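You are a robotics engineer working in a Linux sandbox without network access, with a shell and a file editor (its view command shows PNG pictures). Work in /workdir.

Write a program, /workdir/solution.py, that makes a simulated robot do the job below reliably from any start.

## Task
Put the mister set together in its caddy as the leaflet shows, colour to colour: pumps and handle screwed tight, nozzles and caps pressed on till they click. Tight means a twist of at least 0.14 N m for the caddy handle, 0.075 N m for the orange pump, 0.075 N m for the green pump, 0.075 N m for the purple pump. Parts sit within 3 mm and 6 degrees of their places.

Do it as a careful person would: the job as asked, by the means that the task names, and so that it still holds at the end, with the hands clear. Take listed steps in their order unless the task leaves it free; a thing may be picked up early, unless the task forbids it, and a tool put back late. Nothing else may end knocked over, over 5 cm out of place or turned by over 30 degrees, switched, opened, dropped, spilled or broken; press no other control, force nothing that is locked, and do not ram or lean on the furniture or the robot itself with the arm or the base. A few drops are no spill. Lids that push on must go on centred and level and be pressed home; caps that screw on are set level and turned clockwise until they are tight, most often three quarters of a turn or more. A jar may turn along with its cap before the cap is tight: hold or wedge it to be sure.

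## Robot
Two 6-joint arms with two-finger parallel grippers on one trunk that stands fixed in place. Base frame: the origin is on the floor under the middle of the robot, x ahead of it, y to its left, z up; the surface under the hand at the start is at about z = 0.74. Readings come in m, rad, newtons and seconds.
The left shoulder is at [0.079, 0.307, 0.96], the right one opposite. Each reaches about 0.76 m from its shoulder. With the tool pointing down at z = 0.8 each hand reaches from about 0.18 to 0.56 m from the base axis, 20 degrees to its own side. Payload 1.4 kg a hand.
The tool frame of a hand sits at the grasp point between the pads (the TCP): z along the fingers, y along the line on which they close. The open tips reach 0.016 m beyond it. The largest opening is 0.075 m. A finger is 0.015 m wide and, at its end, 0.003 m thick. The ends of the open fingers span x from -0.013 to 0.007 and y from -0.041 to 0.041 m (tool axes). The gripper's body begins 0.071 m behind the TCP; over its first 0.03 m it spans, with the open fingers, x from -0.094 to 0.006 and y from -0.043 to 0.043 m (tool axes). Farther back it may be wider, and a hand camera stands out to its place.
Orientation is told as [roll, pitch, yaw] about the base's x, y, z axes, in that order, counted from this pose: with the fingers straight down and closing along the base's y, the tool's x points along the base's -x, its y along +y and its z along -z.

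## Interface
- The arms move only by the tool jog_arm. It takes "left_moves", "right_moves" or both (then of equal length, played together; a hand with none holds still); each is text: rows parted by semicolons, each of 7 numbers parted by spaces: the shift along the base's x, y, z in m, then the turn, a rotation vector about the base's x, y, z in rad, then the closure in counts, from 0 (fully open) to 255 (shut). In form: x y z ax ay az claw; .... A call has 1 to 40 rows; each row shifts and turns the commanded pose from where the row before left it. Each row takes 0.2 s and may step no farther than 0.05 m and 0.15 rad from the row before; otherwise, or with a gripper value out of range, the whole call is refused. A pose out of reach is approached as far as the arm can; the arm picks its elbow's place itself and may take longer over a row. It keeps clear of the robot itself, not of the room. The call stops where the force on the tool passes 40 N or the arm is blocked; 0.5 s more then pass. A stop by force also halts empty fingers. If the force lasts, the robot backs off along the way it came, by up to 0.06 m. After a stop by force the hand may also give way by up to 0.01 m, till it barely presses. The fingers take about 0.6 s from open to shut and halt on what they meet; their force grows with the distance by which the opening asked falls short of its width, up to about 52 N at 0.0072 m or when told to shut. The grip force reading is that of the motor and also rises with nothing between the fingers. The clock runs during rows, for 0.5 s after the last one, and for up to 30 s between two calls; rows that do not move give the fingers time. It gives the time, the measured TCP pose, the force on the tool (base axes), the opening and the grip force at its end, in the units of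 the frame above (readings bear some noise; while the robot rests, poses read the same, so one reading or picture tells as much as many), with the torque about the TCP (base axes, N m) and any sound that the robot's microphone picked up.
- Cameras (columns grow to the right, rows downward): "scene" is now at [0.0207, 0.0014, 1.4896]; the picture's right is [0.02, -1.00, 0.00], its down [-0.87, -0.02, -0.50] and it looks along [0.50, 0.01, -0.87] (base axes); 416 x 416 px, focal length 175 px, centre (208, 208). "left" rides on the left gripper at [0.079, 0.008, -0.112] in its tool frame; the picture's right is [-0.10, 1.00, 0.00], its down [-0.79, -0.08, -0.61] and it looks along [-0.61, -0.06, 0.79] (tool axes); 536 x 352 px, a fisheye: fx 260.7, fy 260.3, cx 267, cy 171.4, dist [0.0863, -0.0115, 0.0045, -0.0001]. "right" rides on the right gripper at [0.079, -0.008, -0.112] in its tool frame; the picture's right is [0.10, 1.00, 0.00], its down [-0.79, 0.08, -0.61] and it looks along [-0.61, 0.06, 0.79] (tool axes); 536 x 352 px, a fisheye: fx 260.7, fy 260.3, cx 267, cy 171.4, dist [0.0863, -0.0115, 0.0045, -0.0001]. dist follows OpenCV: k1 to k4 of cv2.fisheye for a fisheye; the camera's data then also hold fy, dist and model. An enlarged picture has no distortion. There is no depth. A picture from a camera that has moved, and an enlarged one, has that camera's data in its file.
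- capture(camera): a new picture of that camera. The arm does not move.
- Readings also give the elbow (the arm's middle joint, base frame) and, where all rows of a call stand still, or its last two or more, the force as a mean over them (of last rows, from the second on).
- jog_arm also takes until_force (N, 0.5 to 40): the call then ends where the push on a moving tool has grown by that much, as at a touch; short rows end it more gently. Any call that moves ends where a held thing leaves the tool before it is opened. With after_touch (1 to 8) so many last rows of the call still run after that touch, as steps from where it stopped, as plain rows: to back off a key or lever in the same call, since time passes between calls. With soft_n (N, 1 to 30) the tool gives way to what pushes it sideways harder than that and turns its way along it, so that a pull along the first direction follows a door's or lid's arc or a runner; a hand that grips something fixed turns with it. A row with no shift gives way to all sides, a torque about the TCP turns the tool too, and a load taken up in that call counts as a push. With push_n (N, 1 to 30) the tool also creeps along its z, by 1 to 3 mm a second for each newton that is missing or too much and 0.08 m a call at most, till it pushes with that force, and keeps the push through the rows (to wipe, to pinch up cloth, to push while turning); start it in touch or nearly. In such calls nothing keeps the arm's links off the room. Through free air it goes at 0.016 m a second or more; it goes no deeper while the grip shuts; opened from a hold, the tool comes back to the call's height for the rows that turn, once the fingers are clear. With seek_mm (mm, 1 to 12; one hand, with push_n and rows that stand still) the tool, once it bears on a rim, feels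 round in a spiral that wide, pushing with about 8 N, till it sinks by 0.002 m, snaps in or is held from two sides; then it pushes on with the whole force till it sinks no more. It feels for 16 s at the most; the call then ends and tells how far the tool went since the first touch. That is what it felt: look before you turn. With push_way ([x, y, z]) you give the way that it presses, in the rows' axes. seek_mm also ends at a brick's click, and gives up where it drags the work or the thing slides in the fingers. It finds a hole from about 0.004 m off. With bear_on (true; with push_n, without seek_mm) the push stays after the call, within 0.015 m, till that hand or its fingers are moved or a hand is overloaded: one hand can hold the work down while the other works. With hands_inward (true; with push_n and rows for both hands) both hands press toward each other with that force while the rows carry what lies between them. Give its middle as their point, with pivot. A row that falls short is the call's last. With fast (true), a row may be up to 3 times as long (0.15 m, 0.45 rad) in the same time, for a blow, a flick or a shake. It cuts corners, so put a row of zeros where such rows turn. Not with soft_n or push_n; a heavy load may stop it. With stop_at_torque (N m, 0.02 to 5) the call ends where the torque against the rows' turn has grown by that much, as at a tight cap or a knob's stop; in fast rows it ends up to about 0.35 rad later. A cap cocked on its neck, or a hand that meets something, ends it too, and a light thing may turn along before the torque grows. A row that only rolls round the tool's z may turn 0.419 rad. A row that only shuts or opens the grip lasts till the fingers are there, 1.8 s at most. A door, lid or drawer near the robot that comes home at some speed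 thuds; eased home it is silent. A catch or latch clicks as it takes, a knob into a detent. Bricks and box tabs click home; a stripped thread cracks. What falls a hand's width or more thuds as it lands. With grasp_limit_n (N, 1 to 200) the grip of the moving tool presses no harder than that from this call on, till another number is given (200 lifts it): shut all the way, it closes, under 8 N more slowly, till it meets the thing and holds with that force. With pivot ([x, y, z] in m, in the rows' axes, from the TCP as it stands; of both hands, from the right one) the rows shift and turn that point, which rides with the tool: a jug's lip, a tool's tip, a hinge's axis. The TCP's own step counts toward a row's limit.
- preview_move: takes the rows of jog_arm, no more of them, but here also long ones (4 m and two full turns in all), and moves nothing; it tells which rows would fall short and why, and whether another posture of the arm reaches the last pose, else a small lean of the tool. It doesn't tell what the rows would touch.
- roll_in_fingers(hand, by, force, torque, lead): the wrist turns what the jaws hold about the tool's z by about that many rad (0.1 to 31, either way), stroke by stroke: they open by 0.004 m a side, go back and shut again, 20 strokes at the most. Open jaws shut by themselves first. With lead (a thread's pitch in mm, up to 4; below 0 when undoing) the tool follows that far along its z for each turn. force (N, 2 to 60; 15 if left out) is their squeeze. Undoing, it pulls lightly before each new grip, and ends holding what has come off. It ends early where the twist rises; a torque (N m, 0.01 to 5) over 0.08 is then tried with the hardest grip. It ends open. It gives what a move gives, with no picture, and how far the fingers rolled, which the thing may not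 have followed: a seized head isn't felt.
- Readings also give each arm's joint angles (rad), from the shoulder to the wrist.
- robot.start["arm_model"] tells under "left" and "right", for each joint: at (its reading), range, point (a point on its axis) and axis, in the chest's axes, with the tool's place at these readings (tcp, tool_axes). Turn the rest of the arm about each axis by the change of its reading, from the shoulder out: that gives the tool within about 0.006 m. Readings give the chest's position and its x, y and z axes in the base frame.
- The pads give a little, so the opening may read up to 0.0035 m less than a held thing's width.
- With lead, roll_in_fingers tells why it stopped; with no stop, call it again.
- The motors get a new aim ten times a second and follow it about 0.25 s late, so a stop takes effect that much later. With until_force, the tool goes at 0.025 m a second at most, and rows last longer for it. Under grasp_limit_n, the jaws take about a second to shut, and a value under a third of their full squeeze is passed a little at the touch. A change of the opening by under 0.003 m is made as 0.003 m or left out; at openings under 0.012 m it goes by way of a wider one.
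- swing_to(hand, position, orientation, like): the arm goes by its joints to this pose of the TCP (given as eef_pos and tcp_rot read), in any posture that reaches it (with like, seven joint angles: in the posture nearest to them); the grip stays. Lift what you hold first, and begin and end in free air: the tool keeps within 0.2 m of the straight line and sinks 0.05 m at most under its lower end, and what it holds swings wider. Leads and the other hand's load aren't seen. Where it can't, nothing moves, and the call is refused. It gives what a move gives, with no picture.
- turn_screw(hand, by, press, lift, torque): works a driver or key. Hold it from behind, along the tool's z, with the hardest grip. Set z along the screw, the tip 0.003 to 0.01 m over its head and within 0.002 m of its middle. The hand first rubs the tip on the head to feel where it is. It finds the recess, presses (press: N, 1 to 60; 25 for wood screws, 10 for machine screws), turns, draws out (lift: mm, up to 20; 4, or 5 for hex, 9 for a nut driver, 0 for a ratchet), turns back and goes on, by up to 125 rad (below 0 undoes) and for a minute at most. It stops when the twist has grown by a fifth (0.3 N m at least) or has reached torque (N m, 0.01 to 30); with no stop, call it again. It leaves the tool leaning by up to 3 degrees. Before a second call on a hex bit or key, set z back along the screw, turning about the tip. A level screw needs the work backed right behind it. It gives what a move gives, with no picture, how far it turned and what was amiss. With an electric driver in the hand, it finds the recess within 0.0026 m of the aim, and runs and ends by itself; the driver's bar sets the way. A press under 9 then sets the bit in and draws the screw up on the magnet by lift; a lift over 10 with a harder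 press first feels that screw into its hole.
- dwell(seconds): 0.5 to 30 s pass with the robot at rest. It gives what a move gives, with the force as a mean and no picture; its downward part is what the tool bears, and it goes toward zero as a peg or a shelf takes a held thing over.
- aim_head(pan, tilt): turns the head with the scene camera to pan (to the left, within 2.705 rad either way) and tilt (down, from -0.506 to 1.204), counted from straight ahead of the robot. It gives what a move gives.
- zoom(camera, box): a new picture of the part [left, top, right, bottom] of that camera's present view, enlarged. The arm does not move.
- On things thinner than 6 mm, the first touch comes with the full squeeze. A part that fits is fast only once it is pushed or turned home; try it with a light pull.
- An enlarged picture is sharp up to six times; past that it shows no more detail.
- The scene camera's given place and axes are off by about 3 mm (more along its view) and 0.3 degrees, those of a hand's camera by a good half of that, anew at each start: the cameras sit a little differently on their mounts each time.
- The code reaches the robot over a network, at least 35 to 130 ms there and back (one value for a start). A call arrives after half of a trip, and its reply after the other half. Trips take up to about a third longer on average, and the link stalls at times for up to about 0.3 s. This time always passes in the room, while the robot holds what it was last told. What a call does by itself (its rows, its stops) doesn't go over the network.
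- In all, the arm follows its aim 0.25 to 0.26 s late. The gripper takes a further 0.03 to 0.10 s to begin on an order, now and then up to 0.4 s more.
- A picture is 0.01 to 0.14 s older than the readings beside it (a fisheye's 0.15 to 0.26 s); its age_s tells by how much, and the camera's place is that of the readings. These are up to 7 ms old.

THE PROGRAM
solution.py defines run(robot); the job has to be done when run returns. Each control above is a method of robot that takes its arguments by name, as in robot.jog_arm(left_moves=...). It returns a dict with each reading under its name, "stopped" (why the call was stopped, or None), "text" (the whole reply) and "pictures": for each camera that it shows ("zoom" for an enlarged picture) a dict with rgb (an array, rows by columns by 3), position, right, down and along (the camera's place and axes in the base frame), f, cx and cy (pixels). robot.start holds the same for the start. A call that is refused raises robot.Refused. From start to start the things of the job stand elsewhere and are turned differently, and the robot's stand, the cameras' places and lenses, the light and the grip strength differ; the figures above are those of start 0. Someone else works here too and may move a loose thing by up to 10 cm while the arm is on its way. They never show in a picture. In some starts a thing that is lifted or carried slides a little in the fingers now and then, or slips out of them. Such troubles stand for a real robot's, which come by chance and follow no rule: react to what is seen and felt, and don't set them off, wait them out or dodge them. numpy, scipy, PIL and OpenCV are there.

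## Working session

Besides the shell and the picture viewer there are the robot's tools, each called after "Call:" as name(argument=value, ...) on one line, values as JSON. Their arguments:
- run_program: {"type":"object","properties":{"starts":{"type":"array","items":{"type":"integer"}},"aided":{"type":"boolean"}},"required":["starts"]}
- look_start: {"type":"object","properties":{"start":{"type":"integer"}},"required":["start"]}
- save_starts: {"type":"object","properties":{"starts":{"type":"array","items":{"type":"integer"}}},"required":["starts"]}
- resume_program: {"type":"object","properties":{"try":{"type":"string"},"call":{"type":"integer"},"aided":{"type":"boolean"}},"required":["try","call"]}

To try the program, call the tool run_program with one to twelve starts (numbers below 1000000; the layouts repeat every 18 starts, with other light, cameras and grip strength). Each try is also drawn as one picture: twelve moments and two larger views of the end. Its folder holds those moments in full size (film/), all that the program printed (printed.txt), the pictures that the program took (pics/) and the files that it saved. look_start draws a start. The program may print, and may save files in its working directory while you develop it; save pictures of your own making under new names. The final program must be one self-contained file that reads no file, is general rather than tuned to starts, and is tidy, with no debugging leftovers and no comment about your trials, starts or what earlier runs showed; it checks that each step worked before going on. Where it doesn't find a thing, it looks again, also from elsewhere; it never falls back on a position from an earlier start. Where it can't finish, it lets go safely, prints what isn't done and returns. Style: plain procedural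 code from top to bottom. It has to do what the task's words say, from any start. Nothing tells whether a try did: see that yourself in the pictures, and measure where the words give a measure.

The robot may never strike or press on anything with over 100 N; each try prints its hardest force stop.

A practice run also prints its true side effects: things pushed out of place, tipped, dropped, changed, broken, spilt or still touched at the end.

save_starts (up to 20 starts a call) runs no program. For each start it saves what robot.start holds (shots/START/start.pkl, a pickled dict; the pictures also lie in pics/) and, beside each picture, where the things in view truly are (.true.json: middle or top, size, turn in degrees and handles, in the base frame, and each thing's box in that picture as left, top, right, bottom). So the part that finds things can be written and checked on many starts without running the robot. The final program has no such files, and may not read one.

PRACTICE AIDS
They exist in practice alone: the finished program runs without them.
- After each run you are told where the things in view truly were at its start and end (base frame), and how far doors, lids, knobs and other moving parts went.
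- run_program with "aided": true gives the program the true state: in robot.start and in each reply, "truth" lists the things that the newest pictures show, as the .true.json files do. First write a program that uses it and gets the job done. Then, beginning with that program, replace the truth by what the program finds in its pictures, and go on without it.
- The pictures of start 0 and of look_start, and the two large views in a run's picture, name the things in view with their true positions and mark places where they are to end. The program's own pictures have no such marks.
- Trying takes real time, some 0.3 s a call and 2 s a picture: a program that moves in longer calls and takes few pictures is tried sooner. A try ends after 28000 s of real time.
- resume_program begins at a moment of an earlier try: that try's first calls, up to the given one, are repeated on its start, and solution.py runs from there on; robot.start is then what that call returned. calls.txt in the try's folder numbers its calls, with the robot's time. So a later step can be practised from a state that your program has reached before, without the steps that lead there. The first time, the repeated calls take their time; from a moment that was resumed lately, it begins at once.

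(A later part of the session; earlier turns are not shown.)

```bash
cd /workdir && cat src/p1_geometry.py src/p2_motion.py
```

```text
"""Put the mister set together in its caddy, in the order of the leaflet.

Lengths are in metres and poses are 4 x 4 matrices. A part's pose has its origin at the part's foot and its z along
the part's axis. "Motor" angles are those that the robot reads; "link" angles include the calibrated errors.
"""
import itertools

import cv2
import numpy as np
from scipy.optimize import least_squares
from scipy.spatial.transform import Rotation

HANDS = ('left', 'right')
COLOURS = ('orange', 'green', 'purple')
MM = 0.001
UP = np.array([0.0, 0.0, 1.0])
FINGERS_DOWN = np.diag([-1.0, 1.0, -1.0, 1.0])

world = {}   # the robot, its last reading, the table and its map
arms = {}    # for each hand: kinematics, calibration, command, grip and load
things = {}  # for each name: kind, colour, pose and state


class Trouble(Exception):
    """A step did not go as it should."""


class Stopped(Trouble):
    """The robot ended a move early."""


# ---------------------------------------------------------------- poses

def shift(vector):
    pose = np.eye(4)
    pose[:3, 3] = vector
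    return pose


def turn(vector):
    pose = np.eye(4)
    pose[:3, :3] = cv2.Rodrigues(np.asarray(vector, float))[0]
    return pose


def nudge(six):
    """The pose given by a shift and a rotation vector."""
    return shift(six[:3]) @ turn(six[3:])


def rotation_vector(pose):
    return Rotation.from_matrix(pose[..., :3, :3]).as_rotvec()


def six_of(pose):
    return np.concatenate([pose[..., :3, 3], rotation_vector(pose)], axis=-1)


def inverse(pose):
    return np.linalg.inv(pose)


def apply(pose, points):
    return np.asarray(points) @ pose[:3, :3].T + pose[:3, 3]


def unit(vector):
    return vector / np.maximum(length(vector), 1e-12)[..., None]


def length(vector):
    return np.linalg.norm(vector, axis=-1)


def angle_between(a, b):
    return float(np.arctan2(length(np.cross(a, b)), np.dot(a, b)))


def swing(a, b):
    """The shortest turn that takes direction a to direction b."""
    axis = np.cross(a, b)
    if length(axis) < 1e-9:
        axis = np.cross(a, [0.6, 0.8, 0.0])
    return turn(unit(axis) * angle_between(a, b))


def about(point, motion):
    return shift(point) @ motion @ shift(-np.asarray(point))


def heading(vector):
    return float(np.arctan2(vector[1], vector[0]))


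def level(yaw):
    return np.array([np.cos(yaw), np.sin(yaw), 0.0])


def tool_pose(position, yaw, tilt=0.0):
    """Fingers down, leaning towards yaw by tilt; the jaws close level and the camera is on the side away from yaw."""
    return shift(position) @ turn(UP * yaw) @ turn([0, -tilt, 0]) @ FINGERS_DOWN


def between(a, b, share):
    pose = turn(rotation_vector(b @ inverse(a)) * share) @ a
    pose[:3, 3] = a[:3, 3] + (b[:3, 3] - a[:3, 3]) * share
    return pose


# ---------------------------------------------------------------- arm kinematics

JOINTS = [0, 1, 3, 4, 5, 6]
SQUARE = np.array([0, 0, np.pi / 2, np.pi / 2, np.pi / 2, 0])


def build_arm(start, hand):
    model = start['arm_model'][hand]
    chest = np.array(start['chest position'])
    point = np.array(model['point'])[JOINTS] + chest
    axis = unit(np.array(model['axis'])[JOINTS])
    twist = np.zeros((6, 4, 4))
    for i in range(6):
        twist[i, :3, :3] = np.cross(np.eye(3), axis[i])
        twist[i, :3, 3] = np.cross(point[i], axis[i])
    tool = shift(np.array(model['tcp']) + chest)
    tool[:3, :3] = Rotation.from_matrix(np.array(model['tool_axes']).T).as_matrix()
    arm = dict(at=np.array(model['at'])[JOINTS], range=np.array(model['range'])[JOINTS], point=point, axis=axis,
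               twist=twist, tool=tool)
    arm['square'] = chain(arm, SQUARE)
    return arm


def chain(arm, q):
    """The tool's pose and the joints' points and axes at the angles q, which may be a stack."""
    q = np.asarray(q)
    pose = np.broadcast_to(np.eye(4), q.shape[:-1] + (4, 4))
    points, axes = [], []
    for i, twist in enumerate(arm['twist']):
        points.append(pose[..., :3, :3] @ arm['point'][i] + pose[..., :3, 3])
        axes.append(pose[..., :3, :3] @ arm['axis'][i])
        angle = (q[..., i] - arm['at'][i])[..., None, None]
        pose = pose @ (np.eye(4) + np.sin(angle) * twist + (1 - np.cos(angle)) * (twist @ twist))
    return pose @ arm['tool'], np.stack(points, -2), np.stack(axes, -2)


def jacobian(arm, q, point):
    _, points, axes = chain(arm, q)
    return np.vstack([np.cross(axes, point - points).T, axes.T])


def link_angles(arm, pose):
    """The elbow-up angles for a pose or a stack of poses, and how far (rad) they stay from every limit."""
    tool, point, axis = arm['square']
    wrist_in_tool = apply(inverse(tool), [point[5, 0], point[5, 1], point[4, 2]])
    wrist = pose[..., :3, :3] @ wrist_in_tool + pose[..., :3, 3] - point[0]
    azimuth = np.arctan2(wrist[..., 1], wrist[..., 0])
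    out = np.stack([np.cos(azimuth), np.sin(azimuth), 0 * azimuth], -1)
    along = pose[..., :3, 2]
    side = np.arcsin(np.clip((along * np.cross(UP, out)).sum(-1), -1, 1))
    pitch = np.arctan2((along * out).sum(-1), -along[..., 2])
    shoulder, upper, fore, drop = point[1] - point[0], point[2] - point[1], point[3] - point[2], point[3, 2] - point[4, 2]
    a, b = np.hypot(upper[0], upper[2]), np.hypot(fore[0], fore[2])
    r = length(wrist[..., :2]) - drop * np.sin(pitch) - shoulder[0]
    z = wrist[..., 2] + drop * np.cos(pitch) - shoulder[2]
    span, lean = np.hypot(r, z), np.arctan2(r, z)
    at_shoulder = np.arccos(np.clip((a * a + span * span - b * b) / (2 * a * span), -1, 1))
    at_wrist = np.arccos(np.clip((b * b + span * span - a * a) / (2 * b * span), -1, 1))
    q2 = lean - at_shoulder - np.arctan2(upper[0], upper[2])
    q3 = lean + at_wrist - np.arctan2(fore[0], fore[2]) + np.pi / 2 - q2
    x0 = -(np.cos(pitch)[..., None] * out + np.sin(pitch)[..., None] * UP)
    roll = np.arctan2((np.cross(x0, pose[..., :3, 0]) * along).sum(-1), (x0 * pose[..., :3, 0]).sum(-1))
    q = np.stack([azimuth * np.sign(axis[0, 2]), q2, q3, np.pi - pitch - q2 - q3,
                  np.pi / 2 + side * np.sign(axis[4, 0]), -roll * np.sign(axis[5, 2])], -1)
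    room = np.minimum(q - arm['range'][:, 0], arm['range'][:, 1] - q).min(-1)
    return q, np.minimum(room, np.where(span < a + b, (at_shoulder + at_wrist) / 2 - 0.03, a + b - span - 0.03))


def weight_torque(arm, q):
    """Roughly the torque (N m) of the arm's own weight on each joint."""
    pose, points, axes = chain(arm, q)
    torque = np.zeros(np.shape(q))
    centres = [(points[..., i, :] + points[..., i + 1, :]) / 2 for i in (1, 2, 3)]
    centres.append(points[..., 5, :] + 0.02 * pose[..., :3, 2])
    for centre, weight, joints in zip(centres, (14.0, 10.0, 8.0, 8.0), (2, 3, 4, 6)):
        moment = (np.cross(centre[..., None, :] - points, -weight * UP) * axes).sum(-1)
        torque[..., :joints] += moment[..., :joints]
    return torque


def joint_error(arm, q, slack, errors):
    """Link angles less motor angles: fixed offsets, sag under weight, and play on the side that slack tells."""
    return errors[:6] + errors[6:12] * weight_torque(arm, q) - errors[12:18] * slack


def base_error(arm, errors):
    return about(arm['point'][0], nudge(errors[24:30]))


def motor_angles(hand, pose):
    """The motor angles that truly bring the tool to a pose, and their room to the limits."""
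    arm = arms[hand]
    q, room = link_angles(arm, inverse(base_error(arm, arm['errors'])) @ pose)
    motor = q - joint_error(arm, q, 0.0, arm['errors'])
    return motor, np.minimum(room, np.minimum(motor - arm['range'][:, 0], arm['range'][:, 1] - motor).min(-1))


def tool_at(hand, q, slack=0.0, errors=None):
    """Where the tool truly is at these motor angles."""
    arm = arms[hand]
    errors = arm['errors'] if errors is None else errors
    return base_error(arm, errors) @ chain(arm, q + joint_error(arm, q, slack, errors))[0]


def tool_now(hand):
    return tool_at(hand, arms[hand]['q'], arms[hand]['slack'])


# ---------------------------------------------------------------- readings and motion

STIFFNESS = np.array([80.0, 80.0, 80.0, 12.0, 10.0, 10.0])         # N m per rad of each joint's servo
FRICTION_BAND = np.array([3.5, 11.0, 9.5, 6.0, 5.0, 6.0]) / 1000   # rad by which a moving joint trails its command
PLAY = 0.003
FULL_OPENING = 0.075


def read_pose(reading, hand):
    pose = shift(reading[hand + '_eef_pos'])
    pose[:3, :3] = Rotation.from_euler('xyz', reading[hand + '_tcp_rot']).as_matrix()
    return pose @ FINGERS_DOWN


def take_reading(reading):
    """Keep a reply: the motor angles, sharpened by the tool's pose, and the side on which each joint's play lies."""
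    world['reading'] = reading
    for hand, arm in arms.items():
        q = np.array(reading[hand + '_joint angles'])[JOINTS]
        pose, seen = chain(arm, q)[0], read_pose(reading, hand)
        weight = np.array([10.0, 10.0, 10.0, 2.0, 2.0, 2.0])
        gap = np.r_[seen[:3, 3] - pose[:3, 3], rotation_vector(seen @ inverse(pose))] * weight
        slope = jacobian(arm, q, pose[:3, 3]) * weight[:, None]
        q = q + np.linalg.solve(slope.T @ slope + np.eye(6), slope.T @ gap)
        arm['slack'] = np.clip(arm['slack'] + (q - arm.get('q', q)) / PLAY, -1, 1)
        arm['q'] = q
        arm['width'] = reading[hand + '_gripper_width']
        if arm['load']:
            things[arm['load']]['pose'] = tool_now(hand) @ arm['hold']
    return reading


def relax(hand):
    """Set the command to where the arm is, after a move that ended early."""
    arm = arms[hand]
    arm['aim'] = np.clip(arm['q'], arm['range'][:, 0] + 0.02, arm['range'][:, 1] - 0.02)
    pose = arm['command'] = chain(arm, arm['aim'])[0]
    angles = Rotation.from_matrix((pose @ FINGERS_DOWN)[:3, :3]).as_euler('xyz')
    take_reading(world['robot'].swing_to(hand=hand, position=pose[:3, 3].tolist(), orientation=angles.tolist(),
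                                         like=np.insert(arm['aim'], 2, 0.0).tolist()))


def send(hand, aims, **options):
    """Command a list of motor angles, a row for each, splitting steps that would be too long."""
    arm = arms[hand]
    points = [arm['aim']]
    for aim in np.clip(aims, arm['range'][:, 0] + 0.012, arm['range'][:, 1] - 0.012):
        ends = chain(arm, np.array([points[-1], aim]))[0]
        size = max(length(ends[1, :3, 3] - ends[0, :3, 3]) / 0.044, length(rotation_vector(ends[1] @ inverse(ends[0]))) / 0.135,
                   np.abs(aim - points[-1]).max() / 0.2)
        points.extend(np.linspace(points[-1], aim, int(size) + 2)[1:])
    rows = []
    for pose in chain(arm, np.array(points[1:]))[0]:
        # The robot rounds its rows, so each row makes up for what the last one left over.
        move = np.round(pose[:3, 3] - arm['command'][:3, 3], 4)
        spin = np.round(rotation_vector(pose @ inverse(arm['command'])), 4)
        arm['command'] = shift(move) @ about(arm['command'][:3, 3], turn(spin)) @ arm['command']
        rows.append('%.4f %.4f %.4f %.4f %.4f %.4f %d' % (*move, *spin, arm['claw']))
    for first in range(0, len(rows), 40):
        reading = take_reading(world['robot'].jog_arm(**{hand + '_moves': ';'.join(rows[first:first + 40])}, **options))
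        if reading['stopped'] or hand + ' hand out of reach' in reading['text']:
            relax(hand)
            raise Stopped('the %s arm stopped: %s' % (hand, reading['stopped'] or 'out of reach'))
    arm['aim'] = np.array(points[-1])
    return reading


def follow(hand, path, pace=1.0, learn=True, extra=0.0):
    """Move smoothly through motor angles, leading each joint by its friction. Pace 1 is about 0.17 m a second."""
    arm = arms[hand]
    corners = np.vstack([arm['q'], path])
    fine = np.vstack([np.linspace(a, b, 8, endpoint=False) for a, b in zip(corners, corners[1:])] + [corners[-1]])
    poses = chain(arm, fine)[0]
    cost = np.maximum(length(np.diff(poses[:, :3, 3], axis=0)) / 0.036,
                      length(rotation_vector(poses[1:] @ inverse(poses[:-1]))) / 0.115) / pace
    run_length = np.r_[0, np.cumsum(cost + 1e-9)]
    count = int(np.ceil(run_length[-1]))
    speeds = np.ones(1) if count < 2 else np.r_[0.5, np.ones(count - 1), 0.5, 0.2]
    marks = np.cumsum(speeds) / speeds.sum() * run_length[-1]
    points = np.array([np.interp(marks, run_length, fine[:, j]) for j in range(6)]).T
    way = np.clip(np.diff(np.vstack([arm['q'], points]), axis=0) / (0.001 * speeds[:, None]), -1, 1)
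    before = arm['q']
    reading = send(hand, points + arm['band'] * way - arm['bias'] + extra)
    if learn:
        miss = np.clip(arm['q'] - points[-1], -0.02, 0.02) * (np.abs(arm['q'] - before) > 0.01) * (np.abs(way[-1]) == 1)
        arm['bias'] = arm['bias'] + 0.25 * miss
        arm['band'] = np.clip(arm['band'] - 0.1 * miss * way[-1], 0.4 * FRICTION_BAND, 2.5 * FRICTION_BAND)
    return reading


def line(hand, start, goal):
    """Motor angles along the straight line between two poses."""
    count = int(max(length(goal[:3, 3] - start[:3, 3]) / 0.012, length(rotation_vector(goal @ inverse(start))) / 0.08)) + 1
    return motor_angles(hand, np.array([between(start, goal, (k + 1) / count) for k in range(count)]))


def glide(hand, goal, pace=0.5, **options):
    """Move the tool along a straight line to a pose."""
    path, room = line(hand, tool_now(hand), goal)
    if room[-1] < -0.035:
        raise Trouble('a pose is out of reach of the %s arm' % hand)
    return follow(hand, path, pace, **options)


def rest(hand, rows=1, **options):
    return send(hand, [arms[hand]['aim']] * rows, **options)


def open_to(hand, width):
    arms[hand]['claw'] = int(np.clip(round(255 * (1 - width / FULL_OPENING)), 0, 255))
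    rest(hand, 2)


def squeeze(hand, force):
    """Shut the fingers with a limited force and give the width that they stop at."""
    arms[hand]['claw'] = 255
    rest(hand, 4, grasp_limit_n=force)
    return arms[hand]['width']


def plunge(hand, goal, top, bottom):
    """Rise to one height above a pose and come straight down to another without a halt, so that no joint sticks."""
    heights = np.linspace(top, bottom, int((top - bottom) / (2.5 * MM)) + 2)
    path = motor_angles(hand, np.array([shift(UP * height) @ goal for height in heights]))[0]
    lead = FRICTION_BAND * np.clip((path[-1] - path[-3]) / 0.001, -1, 1) * [0, 1, 1, 1, 0, 0]
    return send(hand, [path[0] - lead, path[0] - lead, path[0] + lead / 2, *(path[1:] + lead)])


def rehearse(hand, goal, point, height, trim, gains):
    """Plunge to a height above a pose once for each gain, and trim the aim by what a point of the tool misses."""
    for gain in gains:
        plunge(hand, shift(trim) @ goal, height + 18 * MM, height)
        miss = apply(tool_now(hand), point) - apply(goal, point) - UP * height
        say('   miss', miss * 1000, 'trim', trim * 1000)
        trim = trim - gain * miss
    return trim


def bearing(hand, q, point, force):
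    """By how much the command must lead the motor angles q for a point of the tool to bear down with a force."""
    return jacobian(arms[hand], q, apply(tool_at(hand, q), point))[:3].T @ (-UP * force) / STIFFNESS


def sink(hand, depth, point, force):
    """Go on straight down from where the command stands, then bear down with a force at a point of the tool."""
    arm = arms[hand]
    start = tool_now(hand)
    depths = np.linspace(0, depth, int(abs(depth) / (2.5 * MM)) + 2)
    path = motor_angles(hand, np.array([shift(-UP * d) @ start for d in depths]))[0]
    aims = arm['aim'] + path[1:] - path[0]
    load = bearing(hand, path[-1], point, force)
    return send(hand, [*aims, *np.linspace(aims[-1], aims[-1] + load, int(force / 3) + 2)[1:]])
```

```bash
cd /workdir && cat src/p3_shapes.py src/p4_vision.py
```

```text
# ---------------------------------------------------------------- shapes

# Round parts: the profile as (height, radius), the rims that show as lines, and the heights of the coloured stretch.
SHAPES = {
    'bottle': dict(profile=[(0, 16.4), (1.5, 17.8), (63.4, 17.8), (68.5, 16), (72, 11.7), (72, 8.5), (82.1, 8.5), (83.7, 7.6)],
                   rims=[(83.7, 6.5)], coloured=(0, 72)),
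    'cap': dict(profile=[(0, 13.4), (25.4, 13.4), (27.9, 12.6)], rims=[], coloured=(0, 28)),
    'nozzle': dict(profile=[(0, 7.1), (12.8, 7.1), (13.7, 6.8)], rims=[], coloured=(0, 14)),
    'pump': dict(profile=[(0, 1.7), (36, 1.7), (43, 3.9), (56.5, 3.9), (56.5, 13.4), (69.2, 13.4), (71, 13.1),
                          (71, 10.25), (78.8, 10.25), (78.8, 1.9), (87, 1.9)], rims=[], coloured=(56.5, 71)),
    'funnel': dict(profile=[(0, 3), (2, 4), (10.3, 4), (30.9, 18), (41, 18)], rims=[(41, 17)], coloured=None),
    'handle': dict(profile=[(0, 13), (1, 13), (7.9, 8.6), (12.3, 8.6), (12.3, 4), (116.5, 4), (116.5, 9), (122.5, 14),
                            (139.3, 14), (142, 12)], rims=[], coloured=(117, 142)),
}
for _shape in SHAPES.values():
    _shape['profile'] = np.array(_shape['profile']) * MM
    _shape['rims'] = np.array(_shape['rims']).reshape(-1, 2) * MM
    _shape['height'], _shape['radius'] = _shape['profile'].max(0)

# The caddy and the rack are blocks: half length, half width and height.
BLOCKS = {'caddy': np.array([76, 76, 26]) * MM, 'rack': np.array([115, 40, 70]) * MM}
CADDY_TOP = BLOCKS['caddy'][2]
SOCKETS = {'orange': (39 * MM, 39 * MM), 'green': (39 * MM, -39 * MM), 'purple': (-39 * MM, -39 * MM)}
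FUNNEL_HOLE = (-39 * MM, 39 * MM)
RING_RADIUS, RING_TOP, HOLE_RADIUS = 25.4 * MM, CADDY_TOP + 0.6 * MM, 4.9 * MM
DISC_RADIUS, DISC_TOP = 14 * MM, CADDY_TOP + 2.4 * MM

FINGER_TIP = 16 * MM
# A finger's section at heights above the grasp point: its back and front along the tool's x, and its thickness.
FINGER = np.array([(-16, -12, 4, 3), (0, -26, 5, 5), (12, -38, 5, 7), (48, -85, 6, 20), (66, -90, 6, 26)]) * MM


def distance_to(thing, points):
    """Roughly the distance from points to a thing; below zero inside it."""
    local = apply(inverse(thing['pose']), points)
    if thing['kind'] in BLOCKS:
        size = BLOCKS[thing['kind']]
        out = np.abs(local - UP * size[2] / 2) - size * [1, 1, 0.5]
        return length(np.maximum(out, 0)) + np.minimum(out.max(-1), 0)
    profile = SHAPES[thing['kind']]['profile']
    z, r = local[..., 2], length(local[..., :2])
    best = np.full(z.shape, np.inf)
    for (z0, r0), (z1, r1) in zip(profile, profile[1:]):
        if z1 > z0:
            across, along = r - np.interp(z, [z0, z1], [r0, r1]), np.maximum(z0 - z, z - z1)
            best = np.minimum(best, np.where(along > 0, np.hypot(np.maximum(across, 0), along), across))
    return best


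def behind_fingers(hand, eye, points):
    """Which points the hand's fingers hide, or nearly hide, from its camera."""
    to_tool = inverse(tool_now(hand))
    eye, points = apply(to_tool, eye), apply(to_tool, points)
    heights = np.arange(-FINGER_TIP - MM, 66 * MM, 1.5 * MM)
    share = (-heights - eye[2]) / np.maximum(points[:, 2:] - eye[2], 1e-6)
    x, y = (eye[i] + share * (points[:, i:i + 1] - eye[i]) for i in (0, 1))
    back, front, thick = (np.interp(heights, FINGER[:, 0], FINGER[:, i]) for i in (1, 2, 3))
    out = np.abs(y) - arms[hand]['width'] / 2
    return ((share < 1) & (x > back - MM) & (x < front + MM) & (out > -0.8 * MM) & (out < thick + 2 * MM)).any(1)


def ring(centre, radius, spacing):
    """Points on a level circle, and its tangents."""
    angle = np.linspace(0, 2 * np.pi, max(12, int(2 * np.pi * radius / spacing)), endpoint=False)
    out = np.c_[np.cos(angle), np.sin(angle), 0 * angle]
    return centre + radius * out, np.cross(UP, out)


def stroke(a, b, spacing):
    """Points on a straight stretch, and its tangents."""
    count = max(1, int(length(b - a) / spacing))
    return a + (np.arange(count)[:, None] + 0.5) / count * (b - a), np.tile(unit(b - a), (count, 1))


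def outline(kind, eye, spacing):
    """Points and tangents of the lines that a thing shows to an eye, all in the thing's own frame."""
    if kind in BLOCKS:
        x, y, top = BLOCKS[kind]
        lines = [stroke(np.array([-0.8 * x, side * y, top]), np.array([0.8 * x, side * y, top]), 2 * spacing) for side in (-1, 1)]
        lines += [stroke(np.array([side * x, -0.8 * y, top]), np.array([side * x, 0.8 * y, top]), 2 * spacing) for side in (-1, 1)]
        lines += [ring([*place, RING_TOP], RING_RADIUS, spacing) for place in SOCKETS.values()]
        lines += [ring([*FUNNEL_HOLE, top], HOLE_RADIUS, spacing), ring(UP * DISC_TOP, DISC_RADIUS, spacing)]
        return [np.vstack(column) for column in zip(*lines)]
    profile = SHAPES[kind]['profile']
    lines = [ring(UP * z, r, spacing) for z, r in SHAPES[kind]['rims']]
    closed = np.vstack([[0, 0], profile, [profile[-1, 0], 0]])
    for before, (z, r), after in zip(closed, closed[1:], closed[2:]):
        points, tangents = ring(UP * z, r, spacing)
        sight = eye - points
        facing = [(sight * (np.cross(tangents, UP) * dz - UP * dr)).sum(1) > 0 for dz, dr in ((z, r) - before, after - (z, r))]
        keep = facing[0] != facing[1]
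        lines.append((points[keep], tangents[keep]))
    for (z0, r0), (z1, r1) in zip(profile, profile[1:]):
        if z1 - z0 > 1.5 * MM:
            cosine = (r0 + (r1 - r0) / (z1 - z0) * (eye[2] - z0)) / max(length(eye[:2]), 1e-6)
            for side in (-1, 1) if abs(cosine) < 1 else ():
                out = level(heading(eye) + side * np.arccos(cosine))
                lines.append(stroke(out * r0 + UP * z0, out * r1 + UP * z1, spacing))
    return [np.vstack(column) for column in zip(*lines)]


# ---------------------------------------------------------------- pictures and fitting shapes to them

SIGHT_STEPS = np.r_[np.arange(1.2, 30, 1.2), np.arange(30, 180, 3.0)] * MM


def camera_pose(picture):
    pose = shift(picture['position'])
    pose[:3, :3] = Rotation.from_matrix(np.array([picture['right'], picture['down'], picture['along']]).T).as_matrix()
    return pose


def camera_now(camera):
    if camera == 'scene':
        return world['scene fix'] @ camera_pose(world['lens']['scene'])
    return tool_now(camera) @ arms[camera]['mount'] @ nudge(arms[camera]['errors'][18:24])


def project(view, points):
    local = apply(view['to camera'], points)
    return local[..., :2] / np.maximum(local[..., 2:], 1e-3) * view['f'] + view['centre']


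def rays(view, pixels):
    pixels = (np.asarray(pixels, float) - view['centre']) / view['f']
    return np.concatenate([pixels, np.ones_like(pixels[..., :1])], -1) @ view['to camera'][:3, :3]


def on_level(view, pixels, height):
    """Where the rays through pixels meet a level plane."""
    ray = rays(view, pixels)
    return view['eye'] + ray * ((height - view['eye'][2]) / np.minimum(ray[..., 2:], -1e-3))


def in_picture(view, pixels, border=3):
    return (pixels > border).all(-1) & (pixels < np.array(view['rgb'].shape[1::-1]) - 1 - border).all(-1)


def with_shades(view):
    """Add a smoothed picture, and its logarithmic hue and brightness, whose steps count alike in light and shade."""
    view['smooth'] = cv2.GaussianBlur(view['rgb'].astype(np.float32), (0, 0), 0.9)
    shades = np.log(view['smooth'] + 12)
    grey = shades.mean(2, keepdims=True)
    view['shades'] = np.dstack([2.5 * (shades - grey), grey])
    return view


def look(camera, point, radius):
    """An enlarged picture of the ball of this radius round a point."""
    lens = world['lens'][camera]
    local = apply(inverse(camera_now(camera)), point)
    off_axis = angle_between(local, UP)
    if camera == 'scene':
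        bend, half = np.tan(min(off_axis, 1.2)), radius / max(local[2], 0.1) * lens['f']
    else:
        bend = off_axis * (1 + sum(k * off_axis ** (2 * i + 2) for i, k in enumerate(lens['dist'])))
        half = np.arctan(radius / length(local)) * lens['f']
    size = np.array(lens['rgb'].shape[1::-1])
    half = np.clip(half, 30, size[1] / 2)
    middle = np.clip(unit(local[:2]) * bend * lens['f'] + [lens['cx'], lens['cy']], half, size - half)
    box = [int(v) for v in np.r_[middle - half, middle + half]]
    picture = world['robot'].zoom(camera=camera, box=box)['pictures']['zoom']
    pose = camera_now(camera)
    return with_shades({'camera': camera, 'rgb': picture['rgb'], 'f': picture['f'], 'eye': pose[:3, 3],
                        'centre': np.array([picture['cx'], picture['cy']]) - 0.5, 'to camera': inverse(pose)})


def hidden(view, points, solids, margin):
    """Which points lie behind one of the solids or behind the camera's own fingers."""
    sight = points[:, None] + unit(view['eye'] - points)[:, None] * SIGHT_STEPS[:, None]
    out = np.zeros(len(points), bool)
    for solid in solids:
        if distance_to(solid, sight[::4, ::4]).min(initial=1.0) < 0.02:
            out |= (distance_to(solid, sight) < margin).any(1)
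    if view['camera'] != 'scene':
        out |= behind_fingers(view['camera'], view['eye'], points)
    return out


def visible_lines(view, pieces, pose, others):
    """The lines that a rigid group of pieces (kind, pose in the group) shows at a pose, in the group's frame."""
    spacing = 6 * length(pose[:3, 3] - view['eye']) / view['f']
    points, tangents = [], []
    for kind, inner in pieces:
        local, tangent = outline(kind, apply(inverse(pose @ inner), view['eye']), spacing)
        points.append(apply(inner, local))
        tangents.append(tangent @ inner[:3, :3].T)
    points, tangents = np.vstack(points), np.vstack(tangents)
    placed = apply(pose, points)
    keep = in_picture(view, project(view, placed))
    own = [dict(kind=kind, pose=pose @ inner) for kind, inner in pieces if kind not in BLOCKS]
    keep[keep] = ~hidden(view, placed[keep], own, -0.15 * MM)
    keep[keep] = ~hidden(view, placed[keep], others, 1.0 * MM)
    return points[keep], tangents[keep]


def pixels_and_normals(view, pose, points, tangents):
    pixels = project(view, apply(pose, points))
    along = unit(project(view, apply(pose, points + 1e-4 * tangents)) - pixels)
    return pixels, np.c_[along[:, 1], -along[:, 0]]


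def sample(image, pixels):
    pixels = pixels.astype(np.float32)
    return cv2.remap(image, pixels[..., 0], pixels[..., 1], cv2.INTER_LINEAR, borderMode=cv2.BORDER_REPLICATE)


def find_edges(view, pixels, normals, reach):
    """For each pixel, how far along its normal the clearest edge lies, and whether there is one."""
    offsets = np.arange(-reach - 1.5, reach + 1.6, 0.5)
    colours = sample(view['smooth'], pixels[:, None] + offsets[:, None] * normals[:, None])
    steps = (colours[:, 4:] - colours[:, :-4]) / (colours.mean(1, keepdims=True) + 12)
    grey = steps.mean(2, keepdims=True)
    change = np.hypot(2.5 * length(steps - grey), grey[..., 0])
    before, middle, after, offsets = change[:, :-2], change[:, 1:-1], change[:, 2:], offsets[3:-3]
    peaks = middle * (middle >= before) * (middle >= after)
    pick = np.arange(len(pixels)), np.argmax(peaks * np.exp(-0.5 * (offsets / reach) ** 2), 1)
    bend = np.minimum(before[pick] - 2 * middle[pick] + after[pick], -1e-9)
    return offsets[pick[1]] + 0.25 * np.clip((before[pick] - after[pick]) / bend, -1, 1), peaks[pick] > 0.05


def best_slide(view, pixels, normals, reach):
    """The shift in the picture, within reach, that lays lines on the most edges."""
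    step = max(1.0, reach / 16)
    shades = cv2.GaussianBlur(view['shades'], (0, 0), step)
    slides = np.array([s for s in itertools.product(np.arange(-reach, reach + step, step), repeat=2) if np.hypot(*s) <= reach])
    thin = max(1, len(pixels) // 150)
    spots, across = pixels[::thin] + slides[:, None], normals[::thin] * 1.5 * step
    change = length(sample(shades, spots + across) - sample(shades, spots - across))
    score = np.tanh(change / 0.3).mean(1) * (1 - 0.15 * (length(slides) / reach) ** 2)
    return slides[np.argmax(score)]


def fit(view, pieces, pose, frame, spread, reach, others=()):
    """Fit a group of pieces to a picture's edges, starting within reach of a pose.

    The group may shift along and turn about the axes of frame, by about spread. Gives the pose, the share of its
    lines that lie on edges, and the covariance of the six changes.
    """
    spread = np.asarray(spread, float)
    to_frame = inverse(frame) @ pose
    points, tangents = visible_lines(view, pieces, pose, others)
    if len(points) < 15:
        return pose, 0.0, np.diag(spread ** 2)
    pixels, normals = pixels_and_normals(view, pose, points, tangents)
    slide = best_slide(view, pixels, normals, max(3.0, reach * view['f'] / length(pose[:3, 3] - view['eye'])))
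    change = np.zeros(6)
    for search in (None, 12, 9, 7, 5, 4, 3, 2.5, 2.5):
        now = frame @ nudge(change * spread) @ to_frame
        if search in (12, 7, 3):
            points, tangents = visible_lines(view, pieces, now, others)
            if len(points) < 15:
                return pose, 0.0, np.diag(spread ** 2)
        pixels, normals = pixels_and_normals(view, now, points, tangents)
        found, good = (normals @ slide, np.ones(len(points), bool)) if search is None else find_edges(view, pixels, normals, search)
        edges = pixels + found[:, None] * normals
        for _ in range(3):
            trials = [frame @ nudge((change + 1e-3 * e) * spread) @ to_frame for e in np.vstack([np.zeros(6), np.eye(6)])]
            gaps = np.array([((project(view, apply(trial, points)) - edges) * normals).sum(1) for trial in trials])
            slope = (gaps[1:] - gaps[0]).T / 1e-3
            weight = good / (1 + (gaps[0] / (0.35 * (search or 100))) ** 2) * min(1.0, 60 / len(points))
            information = slope.T @ (slope * weight[:, None]) + np.eye(6)
            change = change - np.linalg.solve(information, slope.T @ (weight * gaps[0]) + change)
    share = float(np.mean(good & (np.abs(gaps[0]) < 1.5)))
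    return frame @ nudge(change * spread) @ to_frame, share, inverse(information) * np.outer(spread, spread)
```

```bash
cd /workdir && cat src/p5_calibration.py src/p6_planning.py src/p7_handling.py
```

```text
# ---------------------------------------------------------------- calibration on the caddy

# Usual size and spread of an arm's errors, in mm and mrad.
USUAL_ERRORS, ERROR_SPREAD = np.array([
    [(0, 12), (0, 10), (0, 10), (0, 30), (0, 30), (0, 40)],                 # offset of each joint
    [(0, 0.01), (0.5, 0.3), (0.3, 0.3), (7, 3), (11, 5), (0, 0.01)],        # sag for each N m
    [(2.5, 0.3), (0.2, 0.2), (0, 0.2), (0.2, 0.2), (0.7, 0.3), (0.9, 0.3)],  # play
    [(0, 1.6), (0, 1.6), (0, 1.8), (0, 2.5), (0, 2.5), (0, 2.5)],           # the camera's mount
    [(0, 5), (0, 4), (0, 2), (0, 4), (-14, 5), (0, 0.01)],                  # the arm's base
]).reshape(-1, 2).T / 1000
VIEW_SCATTER = np.diag(np.r_[np.full(3, 0.25 * MM), np.full(3, 0.0012)] ** 2)


def start_up(robot):
    start = robot.start
    for store in (world, arms, things):
        store.clear()
    world.update({'robot': robot, 'lens': dict(start['pictures']), 'scene fix': np.eye(4), 'table': 0.74,
                  'sightings': [], 'caddy places': []})
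    for hand in HANDS:
        arms[hand] = build_arm(start, hand)
        arms[hand].update(errors=USUAL_ERRORS.copy(), slack=np.zeros(6), band=FRICTION_BAND.copy(), bias=np.zeros(6),
                          claw=0, load=None, mount=inverse(read_pose(start, hand)) @ camera_pose(start['pictures'][hand]))
    take_reading(start)
    for arm in arms.values():
        arm['aim'], arm['command'] = arm['q'].copy(), chain(arm, arm['q'])[0]


def caddy_pose(place, table):
    return shift([place[0], place[1], table]) @ turn(UP * place[2])


def note_caddy_place(pose):
    """The caddy stands at a new place, roughly this one."""
    world['caddy places'].append(np.array([pose[0, 3], pose[1, 3], heading(pose[:, 0])]))
    set_caddy(caddy_pose(world['caddy places'][-1], world['table']))


def set_caddy(pose):
    """Put the caddy, and all that has been set into it, at a pose."""
    motion = pose @ inverse(things['caddy']['pose'])
    for name, thing in things.items():
        if name == 'caddy' or thing['state'] == 'set':
            thing['pose'] = motion @ thing['pose']


def note_sighting(hand, view, pose, covariance):
    """Keep the caddy's pose as a hand's camera saw it; the covariance is about the middle of its top."""
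    arm = arms[hand]
    world['sightings'].append(dict(hand=hand, q=arm['q'], slack=arm['slack'], place=len(world['caddy places']) - 1,
                                   seen=view['to camera'] @ pose @ shift(UP * CADDY_TOP),
                                   weight=np.linalg.cholesky(inverse(covariance + VIEW_SCATTER)).T))


def calibrate():
    """Find both arms' errors, the table's height and the caddy's places that best explain all sightings."""
    places = np.array(world['caddy places'])
    count = len(USUAL_ERRORS)
    groups = []
    for k, hand in enumerate(HANDS):
        own = [s for s in world['sightings'] if s['hand'] == hand]
        if own:
            groups.append((k, arms[hand], {key: np.array([s[key] for s in own]) for key in own[0]}))

    def misfit(x):
        errors = USUAL_ERRORS + x[:2 * count].reshape(2, count) * ERROR_SPREAD
        tops = np.array([caddy_pose(place, 0.74 + x[2 * count] * 0.003 + CADDY_TOP)
                         for place in places + x[2 * count + 1:].reshape(-1, 3) * [0.02, 0.02, 0.2]])
        out = [x]
        for k, arm, seen in groups:
            tools = tool_at(HANDS[k], seen['q'], seen['slack'], errors[k])
            gap = six_of(inverse(tops[seen['place']]) @ tools @ arm['mount'] @ nudge(errors[k, 18:24]) @ seen['seen'])
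            gap = np.einsum('nij,nj->ni', seen['weight'], gap)
            out.append((gap / (1 + (length(gap)[:, None] / 6) ** 2) ** 0.25).ravel())
        return np.concatenate(out)

    guess = [(arms[hand]['errors'] - USUAL_ERRORS) / ERROR_SPREAD for hand in HANDS]
    x = least_squares(misfit, np.r_[np.ravel(guess), (world['table'] - 0.74) / 0.003, np.zeros(places.size)], max_nfev=15, ftol=1e-4).x
    for k, hand in enumerate(HANDS):
        arms[hand]['errors'] = USUAL_ERRORS + x[k * count:(k + 1) * count] * ERROR_SPREAD
    world['table'] = 0.74 + x[2 * count] * 0.003
    world['caddy places'] = list(places + x[2 * count + 1:].reshape(-1, 3) * [0.02, 0.02, 0.2])
    set_caddy(caddy_pose(world['caddy places'][-1], world['table']))


def others_than(*names):
    return [thing for name, thing in things.items() if name not in names and thing['kind'] != 'caddy']


def fit_caddy(view, reach):
    pose = things['caddy']['pose']
    return fit(view, [('caddy', np.eye(4))], pose, pose @ shift(UP * CADDY_TOP), [0.02] * 3 + [0.06] * 3, reach, others_than())


# ---------------------------------------------------------------- keeping clear of things

# The robot's plate, its arms' bases and its camera pole, as rounded boxes: low corner, high corner, rounding.
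ROBOT_BODY = [((-0.2, -0.43, 0.79), (0.16, 0.43, 0.851), 0.01), ((0, 0, 0), (0, 0, 1.5), 0.04),
              ((0.06, 0.3, 0.8), (0.074, 0.3, 0.96), 0.056), ((0.06, -0.3, 0.8), (0.074, -0.3, 0.96), 0.056)]
PARKED = np.array([-1.4, 0.0, 1.6, 1.42, np.pi / 2, 0.0])


def hand_balls(width):
    """The gripper and its camera as balls (x, y, z, radius) in the tool's frame."""
    balls = []
    for height in np.array([-14.5, -10, -5, 1, 8, 16, 25, 35, 46, 57]) * MM:
        back, front, thick = (np.interp(height, FINGER[:, 0], FINGER[:, i]) for i in (1, 2, 3))
        for x in np.linspace(back + thick / 2, front - thick / 2, int((front - back) / max(thick, 5 * MM)) + 2):
            balls += [(x, side * (width + thick) / 2, -height, thick / 2) for side in (-1, 1)]
    balls += [(x, y, -0.079, 0.015) for x in np.linspace(-0.082, -0.006, 5) for y in np.linspace(-0.032, 0.032, 4)]
    balls += [(-0.045, 0, -height, 0.032) for height in (0.11, 0.135, 0.16, 0.185)]
    balls += [(x, 0.1 * x * side, -0.124, 0.007) for x in np.linspace(0, 0.065, 6) for side in (-1, 1)]
    balls += [(0.085, side * 0.008, -0.122, 0.017) for side in (-1, 1)]
    balls = np.array(balls)
    balls[:, 3] += 0.03 * (FINGER_TIP - balls[:, 2])
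    return balls


def load_balls(kind, hold):
    """A held part as small balls in the tool's frame."""
    if kind in BLOCKS:
        points = np.array(list(itertools.product(np.linspace(-1, 1, 9), np.linspace(-1, 1, 9), (0, 1)))) * BLOCKS[kind]
    else:
        profile = SHAPES[kind]['profile']
        marks = np.vstack([np.linspace(a, b, int(length(b - a) / 0.008) + 2) for a, b in zip(profile, profile[1:])])
        points = np.vstack([ring(UP * z, r, 1.0)[0][::1 if r > 0.005 else 3] for z, r in marks])
    return np.c_[apply(hold, points), np.zeros(len(points))]


def clearance(hand, q, balls, skip=(), floor=0.0):
    """For each set of motor angles, the least gap from the arm and the balls to the things and to a floor at the table."""
    arm = arms[hand]
    q = np.atleast_2d(q)
    tools, (_, joints, axes) = tool_at(hand, q), chain(arm, q)
    outward = unit(joints[:, 4] - joints[:, 5] - ((joints[:, 4] - joints[:, 5]) * axes[:, 5]).sum(1)[:, None] * axes[:, 5])
    links = [joints[:, 4] + 0.028 * outward] + [joints[:, 3] + s * (joints[:, 2] - joints[:, 3]) for s in (0, 0.2, 0.4)]
    centres = np.concatenate([balls[:, :3] @ tools[:, :3, :3].transpose(0, 2, 1) + tools[:, None, :3, 3], np.stack(links, 1)], 1)
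    radii = np.broadcast_to(np.r_[balls[:, 3], np.full(len(links), 0.042)], centres.shape[:2])
    gaps = np.minimum(centres[..., 2] - radii - world['table'] - floor, 0.06)
    for low, high, radius in ROBOT_BODY:
        outside = length(np.maximum(np.maximum(low - centres, centres - high), 0)) - radius - radii
        gaps = np.minimum(gaps, 3 * outside)
    for name, thing in things.items():
        if name not in skip and name != arm['load']:
            near = length(centres - middle_of(thing)) - radii < extent_of(thing) + 0.06
            gaps[near] = np.minimum(gaps[near], distance_to(thing, centres[near]) - radii[near])
    return gaps.min(1)


def middle_of(thing):
    height = BLOCKS[thing['kind']][2] if thing['kind'] in BLOCKS else SHAPES[thing['kind']]['height']
    return apply(thing['pose'], UP * height / 2)


def extent_of(thing):
    if thing['kind'] in BLOCKS:
        return length(BLOCKS[thing['kind']] * [1, 1, 0.5])
    return np.hypot(SHAPES[thing['kind']]['height'] / 2, SHAPES[thing['kind']]['radius'])


def balls_now(hand):
    arm = arms[hand]
    balls = hand_balls(arm['width'])
    return np.vstack([balls, load_balls(things[arm['load']]['kind'], arm['hold'])]) if arm['load'] else balls


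def raised(hand, q, angle):
    """The angles with the shoulder drawn back, which lifts the hand anywhere in the arm's reach."""
    limits = arms[hand]['range']
    return np.clip(q + angle * np.array([0, -1, 0, 1, 0, 0]), np.minimum(limits[:, 0] + 0.05, q), np.maximum(limits[:, 1] - 0.05, q))


def travel(hand, goal, margin=0.025, pace=1.0):
    """Go to motor angles by the lowest of some arched ways that keeps a margin from everything."""
    start, balls = arms[hand]['q'], balls_now(hand)
    ends = clearance(hand, [start, goal], balls)
    best = (-np.inf, None)
    for lifts in sorted(itertools.product((0, 0.08, 0.18, 0.3, 0.45, 0.65), repeat=2), key=sum):
        corners = [start, raised(hand, start, lifts[0]), raised(hand, goal, lifts[1]), goal]
        path = np.vstack([np.linspace(a, b, int(np.abs(b - a).max() / 0.05) + 2) for a, b in zip(corners, corners[1:])])
        tips = chain(arms[hand], path)[0][:, :3, 3]
        wanted = np.minimum(margin, np.minimum(ends[0] + 0.15 * length(tips - tips[0]), ends[1] + 0.15 * length(tips - tips[-1])))
        spare = (clearance(hand, path, balls) - wanted).min()
        if spare > best[0]:
            best = (spare, corners[1:])
        if spare > -0.002:
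            break
    if best[0] < -0.6 * margin:
        raise Trouble('no clear way for the %s arm' % hand)
    return follow(hand, best[1], pace)


def park(hand):
    """Fold an arm out to its side, clear of the other arm and of the scene camera's view."""
    if np.abs(PARKED - arms[hand]['q']).max() > 0.1:
        travel(hand, PARKED, 0.04)


def take_turn(hand):
    park(HANDS[1 - HANDS.index(hand)])


def viewpoint(hand, point, yaw, tilt, distance, lean=0.0):
    """The tool pose whose camera sees a point at a distance, just clear of the fingertips."""
    pose = turn(level(yaw) * lean) @ tool_pose([0, 0, 0], yaw, tilt)
    camera = pose @ arms[hand]['mount']
    return shift(point - apply(camera, unit(np.array([0, -0.33, 1])) * distance)) @ pose


def azimuth_from(hand, point):
    return heading(point - arms[hand]['point'][0])


def sight_caddy(hand, count, reach):
    """Look at the caddy from postures that differ as much as they can, and calibrate on what is seen."""
    take_turn(hand)
    open_to(hand, FULL_OPENING)
    top = apply(things['caddy']['pose'], UP * CADDY_TOP)
    poses = np.array([viewpoint(hand, top, azimuth_from(hand, top) + yaw, tilt, distance, lean) for yaw, tilt, distance, lean in
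                      itertools.product(np.linspace(-1.5, 1.5, 7), (-0.25, 0, 0.25, 0.5), (0.24, 0.3), (-0.4, 0, 0.4))])
    options, room = motor_angles(hand, poses)
    usable = (room > 0.1) & (clearance(hand, options, hand_balls(FULL_OPENING)) > 0.045)
    options, steepness = options[usable], unit((poses[usable] @ arms[hand]['mount'])[:, :3, 3] - top)[:, 2]
    taken = [np.zeros(6)] + [s['q'] for s in world['sightings'] if s['hand'] == hand]
    good = 0
    for _ in range(2 * count):
        if good == count or not len(options):
            break
        novelty = length((options[:, None] - np.array(taken)) * [1, 1, 1, 1, 1.5, 0.5]).min(1)
        taken.append(options[np.argmax(novelty * steepness ** (100 * reach))])
        travel(hand, taken[-1], 0.045)
        rest(hand)
        view = look(hand, top, 0.11 + reach)
        pose, share, covariance = fit_caddy(view, reach)
        if share > 0.7:
            note_sighting(hand, view, pose, covariance)
            calibrate()
            good, reach = good + 1, max(reach * 0.6, 0.006)
    if good < min(count, 3):
        raise Trouble('the %s camera does not find the caddy' % hand)


# ---------------------------------------------------------------- picking and placing

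# For each kind: the height at which the pads take it, its width there and the squeeze (N).
GRIPS = {'bottle': (47 * MM, 36 * MM, 18), 'funnel': (37 * MM, 36 * MM, 15), 'pump': (66 * MM, 27 * MM, 20),
         'nozzle': (11 * MM, 14.4 * MM, 20), 'cap': (19 * MM, 27 * MM, 15), 'handle': (131 * MM, 27.6 * MM, 30)}
LEANS = np.radians(np.arange(-170, 181, 10))
YAWS = np.radians(np.arange(-180, 180, 12))
STAND_OFF = 50 * MM


def hold_for(kind, lean, depth=10 * MM):
    """A part's pose in the tool's frame, with its axis crossing the pads and the fingers leaning against it."""
    return shift([-4 * MM, 0, depth]) @ inverse(tool_pose(UP * GRIPS[kind][0], 0, lean))


def is_lying(pose):
    return abs(pose[2, 2]) < 0.8


def spins_of(pose):
    """The equal poses of a round part that let the jaws close level: all round if it stands, two if it lies."""
    if not is_lying(pose):
        return np.array([pose @ turn(UP * yaw) for yaw in YAWS])
    rise = heading(pose[2, :2])
    return np.array([pose @ turn(UP * yaw) for yaw in (rise, rise + np.pi)])


def strain_of(hand, tools, width, skip, back, load=None):
    """How awkward it is to come to each of these tool poses along its way back; infinite where it cannot be done."""
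    cost = np.full(len(tools), np.inf)
    ways = np.array([tools] * 3)
    ways[..., :3, 3] += np.array([0, 0.4, 1])[:, None, None] * back
    q, room = motor_angles(hand, ways)
    usable = (room.min(0) > 0.03) & (tools[:, 2, 2] < -0.3)
    if usable.any():
        balls = hand_balls(width) if load is None else np.vstack([hand_balls(width), load])
        gap = clearance(hand, q[:, usable].reshape(-1, 6), balls, skip, -3 * MM).reshape(3, -1).min(0)
        lowest = (hand_balls(width)[:, :3] @ tools[usable, 2, :3].T - hand_balls(width)[:, 3:]).min(0) + tools[usable, 2, 3]
        cost[usable] = np.where((gap > 0.5 * MM) & (lowest > world['table'] + 0.5 * MM),
                                (np.maximum(12 * MM - gap, 0) / (4 * MM)) ** 2
                                + (np.maximum(0.2 - room.min(0)[usable], 0) / 0.08) ** 2
                                + (np.maximum(1.25 - q[0, usable, 2], 0) / 0.2) ** 2
                                + (np.arccos(-tools[usable, 2, 2]) / 0.6) ** 2 + 0.3 * q[0, usable, 5] ** 2, np.inf)
    return cost


def best_grasp(hand, name, lean):
    """The easiest way to take a part with the fingers at this lean: cost, tool pose and opening."""
    thing = things[name]
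    best = (np.inf, None, None)
    for extra, depth, price in ((20 * MM, 10 * MM, 0), (10 * MM, 10 * MM, 2), (10 * MM, 13 * MM, 4)):
        if best[0] > price + 3:
            tools = spins_of(thing['pose']) @ inverse(hold_for(thing['kind'], lean, depth))
            width = GRIPS[thing['kind']][1] + extra
            cost = price + strain_of(hand, tools, width, [name], -STAND_OFF * tools[:, :3, 2])
            if cost.min() < best[0]:
                best = (cost.min(), tools[np.argmin(cost)], width)
    return best


def best_spin(hand, name, hold, poses, rise, skip=()):
    """The easiest of several poses at which to set a held part down: cost and pose."""
    cost = strain_of(hand, poses @ inverse(hold), GRIPS[things[name]['kind']][1] + 8 * MM, [name, *skip], UP * rise)
    return cost.min(), poses[np.argmin(cost)]


def refit(view, name, reach):
    """Fit a part that rests on something to a picture, and keep its new pose if the picture bears it out."""
    thing = things[name]
    frame = shift(middle_of(thing)) @ turn(UP * heading(thing['pose'][:, 2]))
    spread = [reach, reach, 1 * MM] + ([0, 0.05, 0.3] if is_lying(thing['pose']) else [0.003, 0.003, 0])
    pose, share, _ = fit(view, [(thing['kind'], np.eye(4))], thing['pose'], frame, spread, reach, others_than(name))
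    if share > 0.5:
        thing['pose'] = pose
    return share


def look_at(hand, name, reach):
    return look(hand, middle_of(things[name]), extent_of(things[name]) + reach)


def refit_load(hand, view, spread=2 * MM):
    """Fit the held part's pose in the fingers to a picture."""
    arm = arms[hand]
    thing, tool = things[arm['load']], tool_now(hand)
    pose, share, _ = fit(view, [(thing['kind'], np.eye(4))], thing['pose'], tool @ shift([-4 * MM, 0, 10 * MM]),
                         [spread, 1.5 * MM, spread, 0.015, 20 * spread, 0.015], 1.5 * spread)
    if share > 0.5:
        arm['hold'], thing['pose'] = inverse(tool) @ pose, pose
    return share


def pick(hand, name, tool, width):
    """Look at a part from close by, take it and lift it."""
    arm, thing = arms[hand], things[name]
    take_turn(hand)
    open_to(hand, width)
    travel(hand, motor_angles(hand, tool @ shift(-UP * STAND_OFF))[0])
    rest(hand)
    before = thing['pose']
    if refit(look_at(hand, name, 15 * MM), name, 12 * MM) < 0.5:
        raise Trouble('the %s is not where it was' % name)
    tool = thing['pose'] @ inverse(before) @ tool
    glide(hand, tool @ shift(-UP * 25 * MM))
    glide(hand, tool, 0.3)
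    squeeze(hand, GRIPS[thing['kind']][2])
    hold = inverse(tool_now(hand)) @ thing['pose']
    off_centre = apply(hold, UP * GRIPS[thing['kind']][0])[1]
    arm.update(load=name, hold=shift([0, -off_centre, 0]) @ hold)
    thing['state'] = 'held'
    glide(hand, shift(UP * 40 * MM) @ tool_now(hand), 0.4)
    rest(hand)
    return refit_load(hand, look_at(hand, name, 5 * MM))


def let_go(hand, state):
    arm = arms[hand]
    things[arm['load']]['state'], arm['load'] = state, None
    open_to(hand, arm['width'] + 10 * MM)


def back_off(hand):
    tool = tool_now(hand)
    glide(hand, shift(unit(UP - tool[:3, 2]) * 45 * MM) @ tool, 0.5)
```

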